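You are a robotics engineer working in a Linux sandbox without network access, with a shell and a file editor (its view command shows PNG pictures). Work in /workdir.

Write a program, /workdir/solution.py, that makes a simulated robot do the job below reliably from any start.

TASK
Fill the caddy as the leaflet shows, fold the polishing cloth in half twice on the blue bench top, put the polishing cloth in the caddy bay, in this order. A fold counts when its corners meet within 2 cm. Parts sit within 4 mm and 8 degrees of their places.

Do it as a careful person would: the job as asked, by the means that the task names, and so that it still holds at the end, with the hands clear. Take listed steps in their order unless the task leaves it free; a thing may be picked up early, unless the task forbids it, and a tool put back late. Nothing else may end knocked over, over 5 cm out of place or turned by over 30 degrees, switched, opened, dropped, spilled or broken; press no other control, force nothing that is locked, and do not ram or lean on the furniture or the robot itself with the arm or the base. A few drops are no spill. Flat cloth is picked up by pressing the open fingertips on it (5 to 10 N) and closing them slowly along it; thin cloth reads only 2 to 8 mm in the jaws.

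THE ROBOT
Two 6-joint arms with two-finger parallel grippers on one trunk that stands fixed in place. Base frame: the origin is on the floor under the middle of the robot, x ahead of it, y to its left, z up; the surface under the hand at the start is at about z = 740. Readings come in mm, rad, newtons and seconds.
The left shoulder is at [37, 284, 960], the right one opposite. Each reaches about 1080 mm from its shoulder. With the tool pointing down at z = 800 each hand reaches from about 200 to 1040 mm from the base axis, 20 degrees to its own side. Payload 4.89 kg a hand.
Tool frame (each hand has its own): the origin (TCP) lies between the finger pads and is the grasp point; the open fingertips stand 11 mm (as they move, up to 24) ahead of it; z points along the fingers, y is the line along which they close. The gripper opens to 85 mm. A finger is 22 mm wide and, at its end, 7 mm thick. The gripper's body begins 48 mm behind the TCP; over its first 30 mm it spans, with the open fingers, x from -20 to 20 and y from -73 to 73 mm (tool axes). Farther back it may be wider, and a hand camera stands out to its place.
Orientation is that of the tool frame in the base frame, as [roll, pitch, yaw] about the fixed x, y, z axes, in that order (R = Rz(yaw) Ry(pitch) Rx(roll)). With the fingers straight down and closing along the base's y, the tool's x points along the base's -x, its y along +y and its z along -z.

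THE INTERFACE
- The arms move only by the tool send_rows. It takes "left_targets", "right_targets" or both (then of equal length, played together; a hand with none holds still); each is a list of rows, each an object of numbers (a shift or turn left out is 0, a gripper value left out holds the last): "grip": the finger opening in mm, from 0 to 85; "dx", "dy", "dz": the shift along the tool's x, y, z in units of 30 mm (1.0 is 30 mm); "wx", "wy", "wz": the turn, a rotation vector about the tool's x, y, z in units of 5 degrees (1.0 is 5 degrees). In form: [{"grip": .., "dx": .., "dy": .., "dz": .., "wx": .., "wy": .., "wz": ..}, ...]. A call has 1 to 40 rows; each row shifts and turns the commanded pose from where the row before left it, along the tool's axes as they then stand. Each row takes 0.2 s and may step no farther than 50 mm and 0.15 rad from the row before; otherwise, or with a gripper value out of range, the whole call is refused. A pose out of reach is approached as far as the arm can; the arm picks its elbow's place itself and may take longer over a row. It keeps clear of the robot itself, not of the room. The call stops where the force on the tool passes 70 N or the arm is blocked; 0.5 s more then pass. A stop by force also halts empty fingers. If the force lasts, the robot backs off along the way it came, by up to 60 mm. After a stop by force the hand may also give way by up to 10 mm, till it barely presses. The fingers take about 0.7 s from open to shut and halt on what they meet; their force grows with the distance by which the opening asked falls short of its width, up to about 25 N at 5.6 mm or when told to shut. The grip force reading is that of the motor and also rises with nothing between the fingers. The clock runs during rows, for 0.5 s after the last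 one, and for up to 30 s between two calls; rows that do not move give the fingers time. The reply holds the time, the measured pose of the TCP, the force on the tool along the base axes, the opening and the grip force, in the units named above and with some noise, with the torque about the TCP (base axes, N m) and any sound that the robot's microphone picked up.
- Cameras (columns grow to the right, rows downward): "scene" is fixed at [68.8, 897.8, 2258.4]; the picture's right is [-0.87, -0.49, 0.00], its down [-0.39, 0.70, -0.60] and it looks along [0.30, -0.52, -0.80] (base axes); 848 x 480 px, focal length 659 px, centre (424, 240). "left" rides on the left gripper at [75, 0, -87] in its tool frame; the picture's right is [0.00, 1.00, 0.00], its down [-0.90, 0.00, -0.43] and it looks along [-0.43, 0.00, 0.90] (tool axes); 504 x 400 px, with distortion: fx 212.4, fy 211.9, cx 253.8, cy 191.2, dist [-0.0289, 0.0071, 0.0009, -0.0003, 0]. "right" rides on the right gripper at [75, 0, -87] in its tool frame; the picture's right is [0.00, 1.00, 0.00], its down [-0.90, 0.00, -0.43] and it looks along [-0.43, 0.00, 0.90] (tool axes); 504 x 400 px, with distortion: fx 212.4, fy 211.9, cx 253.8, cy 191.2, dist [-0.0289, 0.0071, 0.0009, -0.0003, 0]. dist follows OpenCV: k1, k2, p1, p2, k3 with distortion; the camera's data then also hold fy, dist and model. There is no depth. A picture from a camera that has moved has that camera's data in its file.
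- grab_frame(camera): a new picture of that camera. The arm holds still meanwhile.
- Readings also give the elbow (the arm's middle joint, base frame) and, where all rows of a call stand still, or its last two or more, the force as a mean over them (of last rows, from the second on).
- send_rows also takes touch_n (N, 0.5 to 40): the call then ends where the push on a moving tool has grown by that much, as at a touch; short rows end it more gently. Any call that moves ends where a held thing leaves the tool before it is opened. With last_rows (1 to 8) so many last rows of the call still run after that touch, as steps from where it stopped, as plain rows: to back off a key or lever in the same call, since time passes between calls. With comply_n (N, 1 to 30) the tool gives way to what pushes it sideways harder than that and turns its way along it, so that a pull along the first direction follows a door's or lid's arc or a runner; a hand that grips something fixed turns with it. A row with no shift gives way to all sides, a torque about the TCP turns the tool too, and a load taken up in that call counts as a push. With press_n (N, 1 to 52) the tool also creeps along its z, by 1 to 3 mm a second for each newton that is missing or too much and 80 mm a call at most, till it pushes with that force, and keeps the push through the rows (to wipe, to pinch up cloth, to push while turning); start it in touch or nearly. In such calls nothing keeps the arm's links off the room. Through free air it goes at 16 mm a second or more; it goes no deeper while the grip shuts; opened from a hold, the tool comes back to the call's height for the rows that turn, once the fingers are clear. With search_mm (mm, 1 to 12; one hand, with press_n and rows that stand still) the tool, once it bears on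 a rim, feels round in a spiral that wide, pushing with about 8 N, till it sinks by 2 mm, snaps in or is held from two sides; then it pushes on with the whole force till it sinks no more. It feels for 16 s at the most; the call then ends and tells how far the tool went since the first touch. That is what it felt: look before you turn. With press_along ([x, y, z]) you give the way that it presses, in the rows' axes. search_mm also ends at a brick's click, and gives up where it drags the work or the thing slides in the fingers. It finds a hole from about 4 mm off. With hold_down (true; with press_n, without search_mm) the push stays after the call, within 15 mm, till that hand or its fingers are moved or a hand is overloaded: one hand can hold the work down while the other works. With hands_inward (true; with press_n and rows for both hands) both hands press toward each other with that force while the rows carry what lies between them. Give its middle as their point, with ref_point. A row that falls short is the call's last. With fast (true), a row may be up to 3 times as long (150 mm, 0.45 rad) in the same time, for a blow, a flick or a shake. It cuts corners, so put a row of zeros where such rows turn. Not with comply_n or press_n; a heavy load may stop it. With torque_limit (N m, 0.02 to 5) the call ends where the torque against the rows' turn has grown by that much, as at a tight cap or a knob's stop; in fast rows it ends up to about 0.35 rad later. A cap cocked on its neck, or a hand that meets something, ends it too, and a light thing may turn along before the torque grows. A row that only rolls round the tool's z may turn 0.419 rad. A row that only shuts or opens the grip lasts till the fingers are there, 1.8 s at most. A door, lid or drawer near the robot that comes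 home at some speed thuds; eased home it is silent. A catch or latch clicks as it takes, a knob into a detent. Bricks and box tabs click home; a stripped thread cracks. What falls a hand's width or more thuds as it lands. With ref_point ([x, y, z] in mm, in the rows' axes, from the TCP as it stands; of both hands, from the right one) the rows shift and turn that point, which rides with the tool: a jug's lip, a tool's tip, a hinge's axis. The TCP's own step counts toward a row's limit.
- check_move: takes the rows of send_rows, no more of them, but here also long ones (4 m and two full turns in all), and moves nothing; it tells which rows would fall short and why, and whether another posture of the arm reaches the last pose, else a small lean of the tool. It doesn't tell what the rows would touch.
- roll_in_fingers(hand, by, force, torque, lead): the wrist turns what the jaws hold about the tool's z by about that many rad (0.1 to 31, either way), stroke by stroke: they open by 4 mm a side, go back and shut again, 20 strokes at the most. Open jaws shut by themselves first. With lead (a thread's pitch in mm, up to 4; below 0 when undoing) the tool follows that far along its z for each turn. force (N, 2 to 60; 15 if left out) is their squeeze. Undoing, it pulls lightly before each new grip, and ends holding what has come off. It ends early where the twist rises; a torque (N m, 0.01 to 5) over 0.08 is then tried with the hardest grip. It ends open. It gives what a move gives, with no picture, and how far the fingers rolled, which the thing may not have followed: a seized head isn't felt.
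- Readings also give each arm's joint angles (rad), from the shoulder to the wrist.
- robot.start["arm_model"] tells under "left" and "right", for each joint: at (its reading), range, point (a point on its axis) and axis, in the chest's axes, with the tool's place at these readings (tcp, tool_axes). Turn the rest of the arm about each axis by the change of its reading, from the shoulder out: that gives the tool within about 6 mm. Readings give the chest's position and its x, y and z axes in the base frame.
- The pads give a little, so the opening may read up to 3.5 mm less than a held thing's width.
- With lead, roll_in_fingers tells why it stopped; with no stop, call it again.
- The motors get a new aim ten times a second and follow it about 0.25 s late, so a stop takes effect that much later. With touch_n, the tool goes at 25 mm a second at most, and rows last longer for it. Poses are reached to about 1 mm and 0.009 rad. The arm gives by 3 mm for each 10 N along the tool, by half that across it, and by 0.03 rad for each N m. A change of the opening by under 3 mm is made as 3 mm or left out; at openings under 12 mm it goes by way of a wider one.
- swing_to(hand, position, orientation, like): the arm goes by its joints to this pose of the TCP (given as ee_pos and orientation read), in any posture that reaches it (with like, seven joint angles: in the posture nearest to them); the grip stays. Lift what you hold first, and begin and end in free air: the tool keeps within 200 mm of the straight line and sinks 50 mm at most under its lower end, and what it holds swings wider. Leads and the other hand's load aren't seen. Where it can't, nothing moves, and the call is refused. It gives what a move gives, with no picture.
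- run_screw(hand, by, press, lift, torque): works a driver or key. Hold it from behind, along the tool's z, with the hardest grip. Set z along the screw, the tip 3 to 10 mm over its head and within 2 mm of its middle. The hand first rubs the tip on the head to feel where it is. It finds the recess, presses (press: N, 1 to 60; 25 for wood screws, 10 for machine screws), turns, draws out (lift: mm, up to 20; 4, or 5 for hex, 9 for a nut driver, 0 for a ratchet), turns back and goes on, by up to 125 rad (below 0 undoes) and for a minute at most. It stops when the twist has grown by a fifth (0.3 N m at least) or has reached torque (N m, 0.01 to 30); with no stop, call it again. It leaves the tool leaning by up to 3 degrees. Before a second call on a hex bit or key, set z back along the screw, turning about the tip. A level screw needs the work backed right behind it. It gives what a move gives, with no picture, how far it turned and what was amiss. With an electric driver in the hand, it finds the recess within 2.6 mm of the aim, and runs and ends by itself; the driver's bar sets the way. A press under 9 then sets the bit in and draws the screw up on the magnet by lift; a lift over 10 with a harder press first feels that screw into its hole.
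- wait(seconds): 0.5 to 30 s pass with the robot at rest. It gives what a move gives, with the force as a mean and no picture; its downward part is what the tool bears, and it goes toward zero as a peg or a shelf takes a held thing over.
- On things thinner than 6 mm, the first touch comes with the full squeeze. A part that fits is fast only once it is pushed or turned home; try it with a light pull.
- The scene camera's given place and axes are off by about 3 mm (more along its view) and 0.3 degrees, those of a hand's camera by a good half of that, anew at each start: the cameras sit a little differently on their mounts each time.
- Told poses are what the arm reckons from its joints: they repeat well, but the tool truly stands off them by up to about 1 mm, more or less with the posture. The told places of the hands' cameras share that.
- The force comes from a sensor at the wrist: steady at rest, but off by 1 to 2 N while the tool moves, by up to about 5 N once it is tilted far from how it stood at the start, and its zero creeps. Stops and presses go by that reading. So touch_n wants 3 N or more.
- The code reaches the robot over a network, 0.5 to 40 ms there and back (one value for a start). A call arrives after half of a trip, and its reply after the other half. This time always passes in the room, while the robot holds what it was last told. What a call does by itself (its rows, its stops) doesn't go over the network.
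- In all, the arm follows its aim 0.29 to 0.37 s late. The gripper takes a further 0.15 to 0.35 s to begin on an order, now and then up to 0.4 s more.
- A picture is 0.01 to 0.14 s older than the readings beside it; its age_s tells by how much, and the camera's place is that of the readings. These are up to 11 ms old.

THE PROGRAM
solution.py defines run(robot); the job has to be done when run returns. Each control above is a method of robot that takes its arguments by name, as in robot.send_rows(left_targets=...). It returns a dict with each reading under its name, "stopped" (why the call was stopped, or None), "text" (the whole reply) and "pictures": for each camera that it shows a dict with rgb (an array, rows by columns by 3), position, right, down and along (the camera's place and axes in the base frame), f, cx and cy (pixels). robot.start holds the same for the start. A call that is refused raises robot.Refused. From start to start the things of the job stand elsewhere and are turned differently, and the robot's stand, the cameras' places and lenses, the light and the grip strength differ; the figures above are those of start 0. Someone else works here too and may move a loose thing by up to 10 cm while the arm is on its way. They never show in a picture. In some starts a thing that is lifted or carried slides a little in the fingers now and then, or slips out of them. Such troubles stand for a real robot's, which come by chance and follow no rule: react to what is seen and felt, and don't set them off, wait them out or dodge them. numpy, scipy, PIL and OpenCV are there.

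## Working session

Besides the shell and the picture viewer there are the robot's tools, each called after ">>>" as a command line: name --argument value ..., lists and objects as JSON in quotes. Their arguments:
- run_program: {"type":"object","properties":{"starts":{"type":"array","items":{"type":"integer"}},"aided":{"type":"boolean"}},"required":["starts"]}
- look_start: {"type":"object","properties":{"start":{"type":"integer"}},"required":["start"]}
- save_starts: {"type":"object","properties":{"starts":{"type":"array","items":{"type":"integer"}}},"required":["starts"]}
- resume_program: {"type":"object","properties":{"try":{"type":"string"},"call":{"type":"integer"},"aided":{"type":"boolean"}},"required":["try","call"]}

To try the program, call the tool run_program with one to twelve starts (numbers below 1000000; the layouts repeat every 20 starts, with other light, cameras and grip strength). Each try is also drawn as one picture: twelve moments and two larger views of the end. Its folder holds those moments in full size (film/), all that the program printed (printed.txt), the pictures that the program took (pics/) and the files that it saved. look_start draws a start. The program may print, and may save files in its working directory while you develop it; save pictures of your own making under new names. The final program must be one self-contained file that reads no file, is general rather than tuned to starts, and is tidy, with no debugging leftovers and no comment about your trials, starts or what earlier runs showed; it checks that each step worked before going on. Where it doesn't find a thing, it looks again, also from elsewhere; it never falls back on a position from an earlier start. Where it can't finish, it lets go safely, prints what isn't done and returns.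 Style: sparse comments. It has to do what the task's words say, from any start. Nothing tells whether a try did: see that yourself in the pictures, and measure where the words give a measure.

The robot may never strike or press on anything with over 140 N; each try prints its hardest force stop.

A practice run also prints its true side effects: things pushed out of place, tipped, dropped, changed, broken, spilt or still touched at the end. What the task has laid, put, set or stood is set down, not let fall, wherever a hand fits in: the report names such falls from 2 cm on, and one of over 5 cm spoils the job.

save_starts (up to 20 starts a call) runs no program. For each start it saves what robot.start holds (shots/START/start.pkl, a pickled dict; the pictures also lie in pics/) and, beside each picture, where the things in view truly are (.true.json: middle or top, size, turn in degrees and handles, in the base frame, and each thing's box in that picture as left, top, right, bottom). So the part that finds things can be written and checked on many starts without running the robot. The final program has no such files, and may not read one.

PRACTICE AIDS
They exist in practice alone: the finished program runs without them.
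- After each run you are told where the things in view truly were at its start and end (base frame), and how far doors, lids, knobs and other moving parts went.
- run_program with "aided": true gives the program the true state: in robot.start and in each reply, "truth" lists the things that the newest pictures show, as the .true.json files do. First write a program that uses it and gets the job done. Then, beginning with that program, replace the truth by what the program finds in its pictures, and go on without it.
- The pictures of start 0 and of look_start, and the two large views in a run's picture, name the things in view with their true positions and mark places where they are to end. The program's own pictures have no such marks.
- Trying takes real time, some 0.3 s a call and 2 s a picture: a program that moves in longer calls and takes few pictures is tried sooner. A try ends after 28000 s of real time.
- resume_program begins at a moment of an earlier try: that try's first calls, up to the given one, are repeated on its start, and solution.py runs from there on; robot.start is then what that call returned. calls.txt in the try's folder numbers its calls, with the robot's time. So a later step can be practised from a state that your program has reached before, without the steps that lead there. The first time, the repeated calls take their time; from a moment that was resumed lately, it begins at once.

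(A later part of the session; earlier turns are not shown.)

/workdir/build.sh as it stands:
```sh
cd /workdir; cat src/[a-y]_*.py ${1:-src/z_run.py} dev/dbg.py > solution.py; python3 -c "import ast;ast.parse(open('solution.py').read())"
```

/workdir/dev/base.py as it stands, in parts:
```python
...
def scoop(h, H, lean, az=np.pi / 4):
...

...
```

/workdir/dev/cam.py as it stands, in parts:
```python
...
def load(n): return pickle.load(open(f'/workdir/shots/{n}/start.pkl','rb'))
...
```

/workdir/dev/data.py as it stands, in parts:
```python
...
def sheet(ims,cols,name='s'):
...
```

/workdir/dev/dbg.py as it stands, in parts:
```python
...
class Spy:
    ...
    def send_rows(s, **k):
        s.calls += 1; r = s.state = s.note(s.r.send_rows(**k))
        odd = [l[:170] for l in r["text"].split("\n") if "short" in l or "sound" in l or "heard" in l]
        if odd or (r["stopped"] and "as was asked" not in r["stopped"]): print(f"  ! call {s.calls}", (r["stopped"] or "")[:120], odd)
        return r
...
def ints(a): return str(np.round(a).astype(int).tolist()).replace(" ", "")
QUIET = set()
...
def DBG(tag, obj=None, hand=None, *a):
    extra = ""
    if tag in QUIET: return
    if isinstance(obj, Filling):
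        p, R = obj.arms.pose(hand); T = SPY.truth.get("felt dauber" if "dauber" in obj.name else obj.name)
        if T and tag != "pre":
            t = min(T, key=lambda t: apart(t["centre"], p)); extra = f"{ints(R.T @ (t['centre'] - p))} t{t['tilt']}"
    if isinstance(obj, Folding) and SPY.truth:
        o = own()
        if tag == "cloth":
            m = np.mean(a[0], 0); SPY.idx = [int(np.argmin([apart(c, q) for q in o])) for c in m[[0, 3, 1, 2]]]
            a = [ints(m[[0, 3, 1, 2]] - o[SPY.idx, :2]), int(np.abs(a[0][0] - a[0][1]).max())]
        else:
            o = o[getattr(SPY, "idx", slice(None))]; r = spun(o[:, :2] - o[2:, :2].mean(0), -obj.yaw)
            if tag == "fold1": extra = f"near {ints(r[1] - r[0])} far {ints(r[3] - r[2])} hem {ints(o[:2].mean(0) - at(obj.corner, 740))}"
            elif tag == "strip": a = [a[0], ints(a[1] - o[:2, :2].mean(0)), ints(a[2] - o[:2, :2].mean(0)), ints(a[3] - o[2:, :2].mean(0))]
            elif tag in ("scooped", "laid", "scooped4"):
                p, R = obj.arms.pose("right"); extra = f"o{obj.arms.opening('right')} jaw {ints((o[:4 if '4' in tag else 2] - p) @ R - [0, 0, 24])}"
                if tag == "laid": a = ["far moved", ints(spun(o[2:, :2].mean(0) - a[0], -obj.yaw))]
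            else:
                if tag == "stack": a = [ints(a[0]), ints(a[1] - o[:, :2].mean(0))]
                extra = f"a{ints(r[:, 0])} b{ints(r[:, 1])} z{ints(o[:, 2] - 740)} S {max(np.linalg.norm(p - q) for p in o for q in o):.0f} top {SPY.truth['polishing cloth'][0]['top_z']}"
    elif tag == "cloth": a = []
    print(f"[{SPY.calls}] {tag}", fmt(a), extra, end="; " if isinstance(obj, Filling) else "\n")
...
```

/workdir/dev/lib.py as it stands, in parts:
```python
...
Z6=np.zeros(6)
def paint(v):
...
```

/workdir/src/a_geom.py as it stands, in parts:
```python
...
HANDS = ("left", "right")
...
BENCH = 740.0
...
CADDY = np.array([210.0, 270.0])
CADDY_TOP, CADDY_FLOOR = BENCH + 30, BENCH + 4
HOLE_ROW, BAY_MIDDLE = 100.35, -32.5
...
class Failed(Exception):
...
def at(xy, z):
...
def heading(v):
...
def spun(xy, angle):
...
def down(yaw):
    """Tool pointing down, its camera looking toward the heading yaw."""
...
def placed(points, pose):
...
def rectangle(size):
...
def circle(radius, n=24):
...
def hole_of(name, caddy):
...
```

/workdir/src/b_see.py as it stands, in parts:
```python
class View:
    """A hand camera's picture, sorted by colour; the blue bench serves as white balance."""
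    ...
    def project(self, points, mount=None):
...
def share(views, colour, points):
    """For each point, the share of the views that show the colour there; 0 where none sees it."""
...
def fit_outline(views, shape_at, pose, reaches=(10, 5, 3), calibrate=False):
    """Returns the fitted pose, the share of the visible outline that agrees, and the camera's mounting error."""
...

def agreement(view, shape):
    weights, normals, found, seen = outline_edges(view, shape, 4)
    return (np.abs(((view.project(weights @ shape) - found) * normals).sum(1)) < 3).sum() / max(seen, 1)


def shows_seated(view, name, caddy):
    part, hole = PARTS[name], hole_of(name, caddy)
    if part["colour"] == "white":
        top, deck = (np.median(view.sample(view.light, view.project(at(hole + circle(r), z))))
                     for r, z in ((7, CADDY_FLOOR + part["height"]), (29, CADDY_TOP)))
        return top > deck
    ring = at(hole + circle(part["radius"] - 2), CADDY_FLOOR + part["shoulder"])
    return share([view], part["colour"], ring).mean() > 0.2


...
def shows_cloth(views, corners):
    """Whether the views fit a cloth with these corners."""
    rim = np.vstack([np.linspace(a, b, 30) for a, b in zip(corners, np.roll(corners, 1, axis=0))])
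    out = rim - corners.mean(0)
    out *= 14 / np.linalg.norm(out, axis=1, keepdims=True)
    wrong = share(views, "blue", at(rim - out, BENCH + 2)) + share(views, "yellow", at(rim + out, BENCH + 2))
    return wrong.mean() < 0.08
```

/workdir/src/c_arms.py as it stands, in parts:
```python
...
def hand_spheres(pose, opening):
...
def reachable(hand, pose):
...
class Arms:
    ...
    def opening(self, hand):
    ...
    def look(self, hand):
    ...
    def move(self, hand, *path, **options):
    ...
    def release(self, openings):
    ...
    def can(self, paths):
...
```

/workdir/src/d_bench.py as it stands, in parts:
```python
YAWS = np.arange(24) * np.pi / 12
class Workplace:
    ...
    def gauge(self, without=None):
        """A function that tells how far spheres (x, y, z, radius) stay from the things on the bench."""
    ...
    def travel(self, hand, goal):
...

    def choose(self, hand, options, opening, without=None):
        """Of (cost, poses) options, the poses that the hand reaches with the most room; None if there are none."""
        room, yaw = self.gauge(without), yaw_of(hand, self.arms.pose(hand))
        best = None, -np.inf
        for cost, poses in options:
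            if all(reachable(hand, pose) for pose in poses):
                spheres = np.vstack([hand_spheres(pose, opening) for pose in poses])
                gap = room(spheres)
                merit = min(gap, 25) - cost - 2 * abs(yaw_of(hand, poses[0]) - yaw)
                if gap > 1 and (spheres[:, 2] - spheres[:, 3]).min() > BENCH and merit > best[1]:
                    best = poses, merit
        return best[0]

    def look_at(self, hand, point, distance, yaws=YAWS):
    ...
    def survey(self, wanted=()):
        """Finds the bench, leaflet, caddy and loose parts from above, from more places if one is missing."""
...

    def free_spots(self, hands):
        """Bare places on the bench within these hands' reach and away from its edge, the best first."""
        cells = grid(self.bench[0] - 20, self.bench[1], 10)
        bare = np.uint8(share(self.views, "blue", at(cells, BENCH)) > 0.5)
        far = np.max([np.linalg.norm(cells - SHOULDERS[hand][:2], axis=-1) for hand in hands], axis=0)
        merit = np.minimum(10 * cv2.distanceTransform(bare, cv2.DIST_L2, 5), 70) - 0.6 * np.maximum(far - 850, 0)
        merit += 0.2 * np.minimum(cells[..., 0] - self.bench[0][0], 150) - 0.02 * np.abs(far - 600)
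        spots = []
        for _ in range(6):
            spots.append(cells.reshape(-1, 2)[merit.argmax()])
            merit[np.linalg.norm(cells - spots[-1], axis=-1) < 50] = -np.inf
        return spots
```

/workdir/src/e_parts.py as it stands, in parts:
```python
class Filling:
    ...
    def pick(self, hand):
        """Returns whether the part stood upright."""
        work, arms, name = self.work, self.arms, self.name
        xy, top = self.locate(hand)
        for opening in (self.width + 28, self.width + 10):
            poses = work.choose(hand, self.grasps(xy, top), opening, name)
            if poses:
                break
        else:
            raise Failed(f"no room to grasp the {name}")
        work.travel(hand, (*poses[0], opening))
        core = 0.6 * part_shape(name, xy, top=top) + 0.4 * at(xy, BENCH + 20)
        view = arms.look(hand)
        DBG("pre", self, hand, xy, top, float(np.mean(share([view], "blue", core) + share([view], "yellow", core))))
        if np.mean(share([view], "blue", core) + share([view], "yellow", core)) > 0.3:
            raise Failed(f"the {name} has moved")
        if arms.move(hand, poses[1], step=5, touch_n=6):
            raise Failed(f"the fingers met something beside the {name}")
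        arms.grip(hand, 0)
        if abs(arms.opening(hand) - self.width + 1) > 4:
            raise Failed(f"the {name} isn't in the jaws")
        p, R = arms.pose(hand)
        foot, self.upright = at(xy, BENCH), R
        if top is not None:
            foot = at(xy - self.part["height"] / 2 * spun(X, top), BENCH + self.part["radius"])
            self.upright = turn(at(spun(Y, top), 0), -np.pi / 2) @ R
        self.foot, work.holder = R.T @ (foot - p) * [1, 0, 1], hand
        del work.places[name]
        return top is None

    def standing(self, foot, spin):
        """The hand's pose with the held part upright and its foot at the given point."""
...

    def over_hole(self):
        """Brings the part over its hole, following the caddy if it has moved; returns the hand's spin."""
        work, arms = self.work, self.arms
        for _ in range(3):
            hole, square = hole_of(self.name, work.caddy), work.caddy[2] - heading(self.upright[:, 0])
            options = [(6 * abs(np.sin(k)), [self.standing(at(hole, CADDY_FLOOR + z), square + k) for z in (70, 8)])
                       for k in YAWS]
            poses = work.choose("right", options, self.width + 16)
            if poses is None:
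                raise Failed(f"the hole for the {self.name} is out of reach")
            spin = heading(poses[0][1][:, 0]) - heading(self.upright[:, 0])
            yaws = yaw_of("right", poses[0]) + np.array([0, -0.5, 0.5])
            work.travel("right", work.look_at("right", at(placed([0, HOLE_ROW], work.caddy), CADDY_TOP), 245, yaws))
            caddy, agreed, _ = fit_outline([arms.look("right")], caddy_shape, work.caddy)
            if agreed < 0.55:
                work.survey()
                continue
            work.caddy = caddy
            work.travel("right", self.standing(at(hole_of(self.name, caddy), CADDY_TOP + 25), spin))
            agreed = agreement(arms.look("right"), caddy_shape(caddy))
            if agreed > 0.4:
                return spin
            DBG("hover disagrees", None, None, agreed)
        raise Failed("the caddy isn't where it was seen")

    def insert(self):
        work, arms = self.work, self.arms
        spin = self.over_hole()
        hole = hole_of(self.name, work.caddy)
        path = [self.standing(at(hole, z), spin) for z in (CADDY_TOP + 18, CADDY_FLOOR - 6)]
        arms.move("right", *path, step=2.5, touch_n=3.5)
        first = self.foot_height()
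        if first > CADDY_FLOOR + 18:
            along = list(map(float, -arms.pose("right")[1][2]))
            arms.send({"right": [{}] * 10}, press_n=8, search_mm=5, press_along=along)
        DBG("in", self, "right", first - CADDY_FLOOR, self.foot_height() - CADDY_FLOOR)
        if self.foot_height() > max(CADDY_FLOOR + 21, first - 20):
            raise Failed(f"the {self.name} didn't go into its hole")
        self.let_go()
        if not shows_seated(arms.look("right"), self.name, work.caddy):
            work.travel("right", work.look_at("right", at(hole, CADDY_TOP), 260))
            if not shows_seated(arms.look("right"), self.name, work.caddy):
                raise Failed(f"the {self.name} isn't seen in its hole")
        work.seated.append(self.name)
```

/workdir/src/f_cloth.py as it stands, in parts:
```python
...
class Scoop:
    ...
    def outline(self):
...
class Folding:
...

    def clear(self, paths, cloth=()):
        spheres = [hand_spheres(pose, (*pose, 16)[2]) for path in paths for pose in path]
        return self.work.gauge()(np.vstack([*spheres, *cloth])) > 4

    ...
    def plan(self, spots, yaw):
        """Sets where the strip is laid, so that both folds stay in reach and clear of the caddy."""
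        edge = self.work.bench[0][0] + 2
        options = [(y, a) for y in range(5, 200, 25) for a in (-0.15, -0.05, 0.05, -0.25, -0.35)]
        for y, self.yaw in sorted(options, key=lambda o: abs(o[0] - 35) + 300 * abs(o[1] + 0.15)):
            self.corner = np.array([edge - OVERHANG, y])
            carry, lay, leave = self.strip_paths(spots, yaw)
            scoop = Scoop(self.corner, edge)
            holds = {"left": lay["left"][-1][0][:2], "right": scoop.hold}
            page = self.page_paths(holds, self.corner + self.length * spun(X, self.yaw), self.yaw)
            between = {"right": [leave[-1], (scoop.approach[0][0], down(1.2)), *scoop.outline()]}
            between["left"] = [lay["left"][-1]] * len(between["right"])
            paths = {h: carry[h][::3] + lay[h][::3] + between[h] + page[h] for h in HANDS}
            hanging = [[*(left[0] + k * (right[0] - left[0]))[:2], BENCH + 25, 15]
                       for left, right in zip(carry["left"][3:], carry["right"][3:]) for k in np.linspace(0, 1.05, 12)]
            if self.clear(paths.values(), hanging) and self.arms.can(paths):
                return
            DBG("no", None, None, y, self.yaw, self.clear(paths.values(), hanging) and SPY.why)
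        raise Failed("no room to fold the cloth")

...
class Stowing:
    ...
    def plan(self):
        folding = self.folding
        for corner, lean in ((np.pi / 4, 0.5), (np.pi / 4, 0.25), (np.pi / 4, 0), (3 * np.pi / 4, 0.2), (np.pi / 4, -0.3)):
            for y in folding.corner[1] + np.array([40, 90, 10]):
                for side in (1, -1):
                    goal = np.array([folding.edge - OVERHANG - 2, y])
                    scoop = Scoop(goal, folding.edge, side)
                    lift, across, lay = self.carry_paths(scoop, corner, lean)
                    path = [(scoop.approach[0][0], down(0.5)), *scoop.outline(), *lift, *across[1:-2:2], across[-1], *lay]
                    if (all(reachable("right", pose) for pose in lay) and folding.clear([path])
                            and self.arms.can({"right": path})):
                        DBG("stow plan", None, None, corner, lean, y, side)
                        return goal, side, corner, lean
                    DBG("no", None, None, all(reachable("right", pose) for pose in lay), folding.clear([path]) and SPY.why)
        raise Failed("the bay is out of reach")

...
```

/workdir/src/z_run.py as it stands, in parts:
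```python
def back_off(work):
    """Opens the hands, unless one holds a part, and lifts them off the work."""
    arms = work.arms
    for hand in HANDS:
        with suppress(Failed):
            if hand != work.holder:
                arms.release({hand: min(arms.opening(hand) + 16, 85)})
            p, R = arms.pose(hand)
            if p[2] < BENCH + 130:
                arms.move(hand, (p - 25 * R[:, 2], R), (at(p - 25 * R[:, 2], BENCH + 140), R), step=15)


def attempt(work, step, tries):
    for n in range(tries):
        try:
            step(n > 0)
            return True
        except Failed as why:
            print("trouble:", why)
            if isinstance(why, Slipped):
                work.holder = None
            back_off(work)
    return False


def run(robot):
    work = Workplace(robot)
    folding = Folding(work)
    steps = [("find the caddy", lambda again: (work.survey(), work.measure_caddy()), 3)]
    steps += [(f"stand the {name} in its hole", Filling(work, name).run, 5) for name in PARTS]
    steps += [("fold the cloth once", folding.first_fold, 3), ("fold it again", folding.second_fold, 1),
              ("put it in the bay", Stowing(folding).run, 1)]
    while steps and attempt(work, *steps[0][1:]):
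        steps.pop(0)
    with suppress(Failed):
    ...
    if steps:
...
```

```bash
cd /workdir; cat dev/lib.py; ls runs | tail -8; ls runs/029_start22 | head -80 | tr '\n' ' '; cat runs/029_start22/printed.txt | cut -c1-400 | head -40
```

```text
import glob
from data import *
np.set_printoptions(precision=2,suppress=True,linewidth=200)
exec(''.join(open(f).read() for f in sorted(glob.glob('/workdir/src/[a-y]_*.py'))))
Z6=np.zeros(6)
def paint(v):
    im=v.picture['rgb'].copy()//3
    for k,c in dict(blue=(0,0,160),grey=(110,110,110),white=(255,255,255),red=(255,0,0),orange=(255,128,0),yellow=(200,200,0),green=(0,255,0)).items(): im[v.masks[k]]=c
    im[~v.clear]//=2
    return im
028_start27
028_start32
028_start39
029_start22
029_start26
029_start39
029_start41
029_start53
calls.txt film film.png pics printed.txt snap002_left.pkl snap003_right.pkl snap005_left.pkl snap006_right.pkl snap009_right.pkl snap011_right.pkl snap013_right.pkl snap015_right.pkl snap017_right.pkl snap024_left.pkl snap025_right.pkl snap027_left.pkl snap028_right.pkl snap031_right.pkl snap033_right.pkl snap040_left.pkl snap041_right.pkl snap043_left.pkl snap044_right.pkl snap047_right.pkl snap049_right.pkl snap053_right.pkl snap055_right.pkl snap057_right.pkl snap059_right.pkl snap061_right.pkl snap063_right.pkl snap067_left.pkl snap068_right.pkl snap073_left.pkl snap074_right.pkl snap076_left.pkl snap077_right.pkl snap080_right.pkl snap082_right.pkl snap084_right.pkl snap092_right.pkl snap094_right.pkl solution.py [17] pre [ 828.2 -137.6] None 0.00 ;   ! call 20 stopped in row 6 (right hand): the held thing left the tool; the commanded pose is now the measured one []
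trouble: stopped in row 6 (right hand): the held thing left the tool; the commanded pose is now the measured one
[33] pre [ 832.4 -140.4] None 0.00 ;   ! call 36 stopped in row 5 (right hand): the held thing left the tool; the commanded pose is now the measured one []
trouble: stopped in row 5 (right hand): the held thing left the tool; the commanded pose is now the measured one
[49] pre [ 832.3 -133.8] None 0.00 ; [55] hover disagrees 0.32 
[59] hover disagrees 0.36 
[63] hover disagrees 0.30 
trouble: the caddy isn't where it was seen
  ! call 69 stopped in row 13 (right hand): the held thing left the tool; the commanded pose is now the measured one ['heard: thud']
trouble: stopped in row 13 (right hand): the held thing left the tool; the commanded pose is now the measured one
[84] pre [ 773.4 -172.4] 1.56 0.00 ; [88] set [ 625. -215.] 737.28 [-3,0,6] t0; [94] pre [ 626.6 -214.9] None 0.00 ;   ! call 97 stopped in row 5 (right hand): the held thing left the tool; the commanded pose is now the measured one []
trouble: stopped in row 5 (right hand): the held thing left the tool; the commanded pose is now the measured one
not done: stand the polish bottle in its hole; stand the green dauber in its hole; stand the white dauber in its hole; stand the hole gauge in its hole; fold the cloth once; fold it again; put it in the bay
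```

```bash
cd /workdir; cat > dev/t5.py <<'EOF'
from lib import *
import pickle
def rim_of(corners):
    return np.vstack([np.linspace(a, b, 30) for a, b in zip(corners, np.roll(corners, 1, axis=0))])
for f in sorted(glob.glob('/workdir/runs/02[89]_start*/snap*_right.pkl')):
    s=pickle.load(open(f,'rb')); st=s['state']
    if not (15<st['right_opening']<42) or st['right_ee_pos'][2]>870 or st['right_grip_force']<5: continue
    k=[x for n,v in s['known'].items() if 'caddy' in n for x in v][0]
    pose=np.r_[k['centre'][:2],np.radians(k['yaw'] if 'yaw' in k else k['turn'])]
    v=View(s['pictures']['right'],st['right_opening'],Z6)
    out=[]
    for d in ([0,0],[12,0],[-12,0],[0,12],[0,-12],[40,0],[0,40],[0,-40]):
        p=pose+[*spun(d,pose[2]),0]
        a=share([v],'blue',at(rim_of(placed(rectangle(CADDY-10),p)),CADDY_TOP)).mean()
        b=share([v],'grey',at(rim_of(placed(rectangle(CADDY+14),p)),CADDY_TOP)).mean()
        out.append(f"{a:.2f}/{b:.2f}")
    print(f[14:-4],*out)
EOF
cd dev; python3 t5.py | awk 'NR%4==0' | head -40
```

```text
028_start20/snap105_right 0.07/0.00 0.00/0.01 0.00/0.13 0.26/0.00 0.05/0.16 0.00/0.02 0.28/0.04 0.06/0.09Traceback (most recent call last):
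  File "/workdir/dev/t5.py", line 9, in <module>
    pose=np.r_[k['centre'][:2],np.radians(k['yaw'] if 'yaw' in k else k['turn'])]
               ~^^^^^^^^^^
KeyError: 'centre'
```

```bash
cd /workdir/dev; python3 - <<'EOF'
import pickle
s=pickle.load(open('/workdir/runs/029_start26/snap011_right.pkl','rb'))
for n,v in s['known'].items(): print(n, v)
EOF
cat data.py
```

```text
leaflet [{'name': 'leaflet', 'centre': [851.0, 86.0, 873.0], 'size': [420.0, 193.0, 265.0], 'yaw': -89.0, 'tilt': 0, 'foot_top_z': [740.0, 1005.0]}]
polish bottle [{'name': 'polish bottle', 'centre': [712.0, -260.0, 789.0], 'size': [40.0, 40.0, 98.0], 'yaw': 13.0, 'tilt': 0, 'foot_top_z': [740.0, 838.0]}]
felt dauber [{'name': 'felt dauber', 'centre': [549.0, 336.0, 772.0], 'size': [30.0, 30.0, 64.0], 'yaw': 166.0, 'tilt': 0, 'foot_top_z': [740.0, 804.0]}, {'name': 'felt dauber', 'centre': [613.0, 240.0, 772.0], 'size': [30.0, 30.0, 64.0], 'yaw': -86.0, 'tilt': 0, 'foot_top_z': [740.0, 804.0]}]
caddy bay [{'name': 'caddy bay', 'top': [414.0, -311.0, 744.0], 'size': [200.0, 195.0], 'yaw': 91.0}]
grey caddy [{'name': 'grey caddy', 'centre': [447.0, -310.0, 755.0], 'size': [210.0, 270.0, 30.0], 'yaw': -89.0, 'tilt': 0, 'foot_top_z': [740.0, 770.0]}]
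hole gauge [{'name': 'hole gauge', 'centre': [621.0, -276.0, 771.0], 'size': [20.0, 20.0, 63.0], 'yaw': -91.0, 'tilt': 0, 'foot_top_z': [740.0, 803.0]}]
polishing cloth [{'name': 'polishing cloth', 'centre': [553.0, 57.0, 741.0], 'corners': [[360.0, -55.0, 741.0], [664.0, -133.0, 741.0], [746.0, 168.0, 742.0], [442.0, 253.0, 741.0]], 'top_z': 751.0, 'own_corners': [[442.0, 253.0, 741.0], [360.0, -55.0, 741.0], [664.0, -133.0, 741.0], [746.0, 168.0, 742.0]], 'lies_open': 0.99}]
blue bench top [{'name': 'blue bench top', 'top': [620.0, 0.0, 740.0], 'size': [1280.0, 680.0], 'yaw': 90.0}]
import numpy as np, cv2, pickle, json, glob, sys
sys.path.insert(0,'/workdir/dev')
from cam import *
def layout_truth(n):
    T=truth(n%20); g=lambda nm:[t for t in T if t['name']==nm]
    return dict(xe=g('blue bench top')[0]['top'][0]-350, by=g('blue bench top')[0]['top'][1], caddy=(*g('grey caddy')[0]['centre'][:2],np.radians(g('grey caddy')[0]['yaw'])),
      bottle=g('polish bottle')[0]['centre'][:2], gauge=g('hole gauge')[0]['centre'][:2], daubers=[t['centre'][:2] for t in g('felt dauber')],
      cloth=np.array(g('polishing cloth')[0]['own_corners']), leaf=[(*t['centre'][:2],np.radians(t['yaw'])) for t in g('leaflet')])
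def snaps(pat):
    for f in sorted(glob.glob('/workdir/runs/'+pat+'*.pkl')):
        r=pickle.load(open(f,'rb')); n=int(f.split('/')[3].split('start')[1])
        yield n, f.split('/')[-1][4:-4], list(r['pictures'].values())[0], r
def starts():
    for n in range(20):
        s=load(n)
        for h in ('left','right'): yield n,h,s['pictures'][h],s
def sheet(ims,cols,name='s'):
    H=max(i.shape[0] for i in ims); W=max(i.shape[1] for i in ims)
    ims=[cv2.copyMakeBorder(i,0,H-i.shape[0],0,W-i.shape[1],0) for i in ims]
    while len(ims)%cols: ims.append(ims[0]*0)
    cv2.imwrite(f'/workdir/v/{name}.png',np.vstack([np.hstack(ims[i:i+cols]) for i in range(0,len(ims),cols)])[:,:,::-1])
```

```bash
cd /workdir/dev; sed -i "s/if 'caddy' in n for/if 'grey caddy' in n for/" t5.py; cat >> t5.py <<'EOF'
    ims=globals().setdefault('ims',[]); im=v.picture['rgb'].copy()
    for q in v.project(at(rim_of(placed(rectangle(CADDY-10),pose)),CADDY_TOP)): cv2.circle(im,tuple(np.int32(q).tolist()),1,(255,0,0),-1)
    ims.append(np.hstack([im,paint(v)]))
sheet([cv2.resize(i,None,fx=.75,fy=.75) for i in ims[::len(ims)//6][:6]],2)
EOF
python3 t5.py | awk 'NR%5==0' | head -40
```

```text
028_start22/snap023_right 0.00/0.03 0.00/0.22 0.20/0.05 0.08/0.08 0.01/0.09 0.00/0.22 0.12/0.11 0.00/0.19
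028_start24/snap076_right 0.00/0.03 0.00/0.03 0.00/0.03 0.18/0.03 0.00/0.19 0.04/0.14 0.18/0.08 0.00/0.18
028_start27/snap089_right 0.00/0.00 0.01/0.00 0.00/0.20 0.19/0.00 0.00/0.16 0.01/0.02 0.22/0.04 0.00/0.10
028_start39/snap023_right 0.00/0.00 0.00/0.22 0.01/0.01 0.19/0.00 0.00/0.17 0.00/0.19 0.19/0.06 0.00/0.15
029_start22/snap059_right 0.02/0.07 0.07/0.22 0.24/0.06 0.09/0.12 0.03/0.18 0.04/0.23 0.12/0.14 0.00/0.23
029_start26/snap078_right 0.00/0.03 0.20/0.00 0.00/0.22 0.07/0.05 0.00/0.09 0.26/0.00 0.09/0.09 0.00/0.10
029_start26/snap117_right 0.00/0.03 0.22/0.00 0.00/0.22 0.07/0.04 0.00/0.07 0.25/0.00 0.09/0.09 0.00/0.10
029_start39/snap080_right 0.00/0.01 0.21/0.04 0.00/0.18 0.13/0.00 0.00/0.13 0.23/0.04 0.16/0.07 0.00/0.24
029_start39/snap130_right 0.00/0.05 0.17/0.00 0.00/0.21 0.07/0.06 0.00/0.12 0.24/0.00 0.09/0.10 0.00/0.11
029_start41/snap071_right 0.00/0.00 0.21/0.04 0.00/0.19 0.12/0.02 0.00/0.12 0.23/0.05 0.03/0.21 0.00/0.22
029_start53/snap077_right 0.00/0.02 0.23/0.00 0.00/0.20 0.19/0.03 0.00/0.18 0.03/0.02 0.22/0.08 0.00/0.11
```

View /workdir/v/s.png

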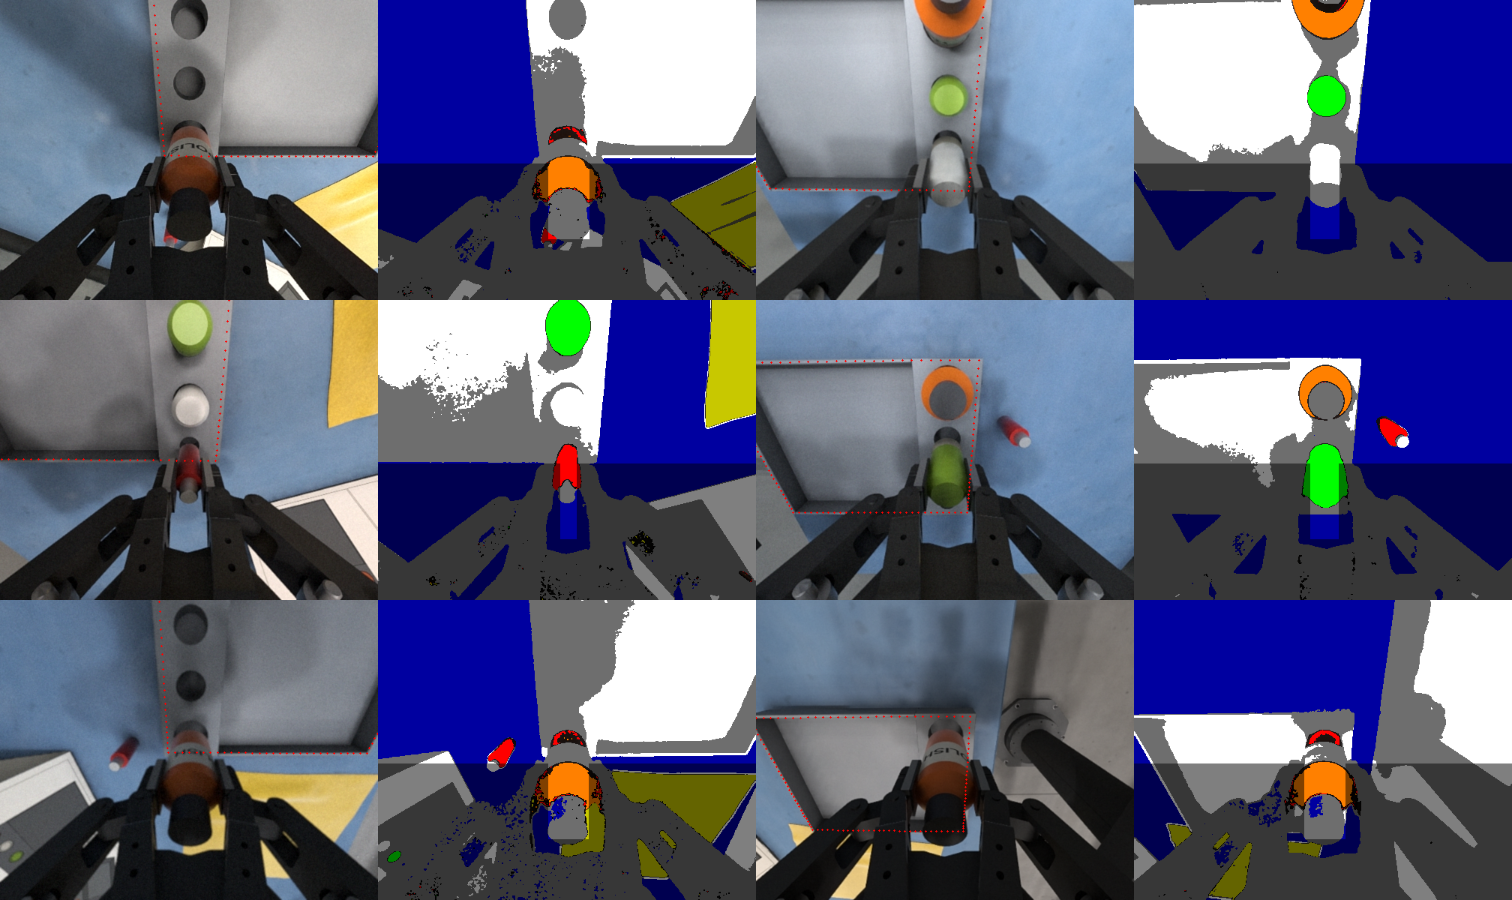

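```bash
cd /workdir; python3 - <<'EOF'
import re
def sub(f, a, b):
    s=open(f).read(); assert s.count(a)==1, (f,a[:40],s.count(a)); open(f,'w').write(s.replace(a,b))
def between(f, a, z, b):
    s=open(f).read(); i=s.index(a); j=s.index(z,i) if z else len(s); open(f,'w').write(s[:i]+b+s[j:])
open('dev/ed.py','w').write('''def sub(f, a, b):
    f='/workdir/src/'+f+'.py'; s=open(f).read(); assert s.count(a)==1, (f,a[:40],s.count(a)); open(f,'w').write(s.replace(a,b))
def between(f, a, z, b):
    f='/workdir/src/'+f+'.py'; s=open(f).read(); i=s.index(a); j=s.index(z,i+1) if z else len(s); open(f,'w').write(s[:i]+b+s[j:])
''')
exec(open('dev/ed.py').read())
between('b_see','def agreement(','def shows_seated','''def rim_of(corners):
    return np.vstack([np.linspace(a, b, 30) for a, b in zip(corners, np.roll(corners, 1, axis=0))])


def caddy_misfit(view, caddy):
    """The share of the caddy's rim along which the view shows it elsewhere."""
    return sum(share([view], colour, at(rim_of(placed(rectangle(CADDY + margin), caddy)), CADDY_TOP)).mean()
               for colour, margin in (("blue", -10), ("grey", 14)))


''')
sub('b_see','''    rim = np.vstack([np.linspace(a, b, 30) for a, b in zip(corners, np.roll(corners, 1, axis=0))])
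''','''    rim = rim_of(corners)
''')
sub('d_bench','''    def free_spots(''','''    def follow_caddy(self):
        """Finds the caddy anew, as it may have been moved; returns a view of its holes."""
        for _ in range(3):
            self.travel("right", self.look_at("right", at(placed([0, HOLE_ROW - 20], self.caddy), CADDY_TOP), 260))
            view = self.arms.look("right")
            caddy, agreed, _ = fit_outline([view], caddy_shape, self.caddy)
            DBG("follow", None, None, float(agreed), float(caddy_misfit(view, caddy)), caddy[:2] - self.caddy[:2])
            if agreed > 0.5 and caddy_misfit(view, caddy) < 0.15:
                self.caddy = caddy
                return view
            self.survey()
        raise Failed("the caddy isn't where it was seen")

    def free_spots(''')
sub('d_bench','''    def choose(''','''    def back_off(self, *hands):
        """Opens the hands, unless one holds a part, and lifts them off the work."""
        arms = self.arms
        for hand in hands:
            with suppress(Failed):
                if hand != self.holder:
                    arms.release({hand: min(arms.opening(hand) + 16, 85)})
                p, R = arms.pose(hand)
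                if p[2] < BENCH + 130:
                    arms.move(hand, (p - 25 * R[:, 2], R), (at(p - 25 * R[:, 2], BENCH + 140), R), step=15)

    def choose(''')
between('e_parts','    def over_hole(','        hole = hole_of(self.name, work.caddy)\n        path','''    def over_hole(self):
        """Brings the part over its hole; returns the hand's spin."""
        work = self.work
        hole, square = hole_of(self.name, work.caddy), work.caddy[2] - heading(self.upright[:, 0])
        options = [(6 * abs(np.sin(k)), [self.standing(at(hole, CADDY_FLOOR + z), square + k) for z in (51, 8)])
                   for k in YAWS]
        poses = work.choose("right", options, self.width + 16)
        if poses is None:
            raise Failed(f"the hole for the {self.name} is out of reach")
        work.travel("right", poses[0])
        return heading(poses[0][1][:, 0]) - heading(self.upright[:, 0])

    def insert(self):
        work, arms = self.work, self.arms
        spin = self.over_hole()
        if caddy_misfit(arms.look("right"), work.caddy) > 0.1:
            work.follow_caddy()
            spin = self.over_hole()
''')
between('e_parts','        if not shows_seated(arms.look("right"), self.name, work.caddy):\n            work.travel','        work.seated.append','''        if not shows_seated(work.follow_caddy(), self.name, work.caddy):
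            raise Failed(f"the {self.name} isn't seen in its hole")
''')
sub('e_parts','''        DBG("pre", self, hand, xy, top, float(np.mean(share([view], "blue", core) + share([view], "yellow", core))))
''','')
between('z_run','def back_off','def attempt','')
sub('z_run','back_off(work)','work.back_off(*HANDS)')
sub('z_run','.run, 5)','.run, 15)')
sub('f_cloth','''    def clear(self, paths, cloth=()):
        spheres = [hand_spheres(pose, (*pose, 16)[2]) for path in paths for pose in path]
        return self.work.gauge()(''','''    def clear(self, paths, cloth=(), without=None):
        spheres = [hand_spheres(pose, (*pose, 16)[2]) for path in paths for pose in path]
        return self.work.gauge(without)(''')
sub('f_cloth','''            DBG("no", None, None, y, self.yaw, self.clear(paths.values(), hanging) and SPY.why)
''','')
between('f_cloth','                    path = [(scoop.approach[0][0], down(0.5))','        raise Failed("the bay is out','''                    path = [(scoop.approach[0][0], down(0.5)), *scoop.outline(), *lift, *across[1:-2:2], across[-1]]
                    if (all(reachable("right", pose) for pose in lay) and folding.clear([lay], without="caddy")
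                            and folding.clear([path]) and self.arms.can({"right": path + lay})):
                        DBG("stow plan", None, None, corner, lean, y, side)
                        return goal, side, corner, lean
                    DBG("no", None, None, all(reachable("right", pose) for pose in lay) and folding.clear([lay], without="caddy") and folding.clear([path]) and SPY.why)
''')
s=open('dev/dbg.py').read()
s=s.replace('''        if odd or (r["stopped"] and "as was asked" not in r["stopped"]): print(f"  ! call {s.calls}", (r["stopped"] or "")[:120], odd)''','''        if "left the tool" in (r["stopped"] or ""):
            h = "left" if "left hand" in r["stopped"] else "right"; r["stopped"] = f"left the tool @{s.calls} {h[0]}{ints(r[h + '_ee_pos'])}"
        elif odd or (r["stopped"] and "as was asked" not in r["stopped"]): print(f"  ! call {s.calls}", (r["stopped"] or "")[:120], odd)''')
s=s.replace('''    if tag in QUIET: return
''','''    if tag in QUIET: return
    if tag == "follow" and a[0] > 0.7 and a[1] < 0.08 and np.abs(a[2]).max() < 1: return
    if tag == "no":
        SPY.no = getattr(SPY, "no", 0) + 1
        if SPY.no % 6 != 1: return
''')
open('dev/dbg.py','w').write(s)
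EOF
sh build.sh; echo ok
```

```text
ok
```

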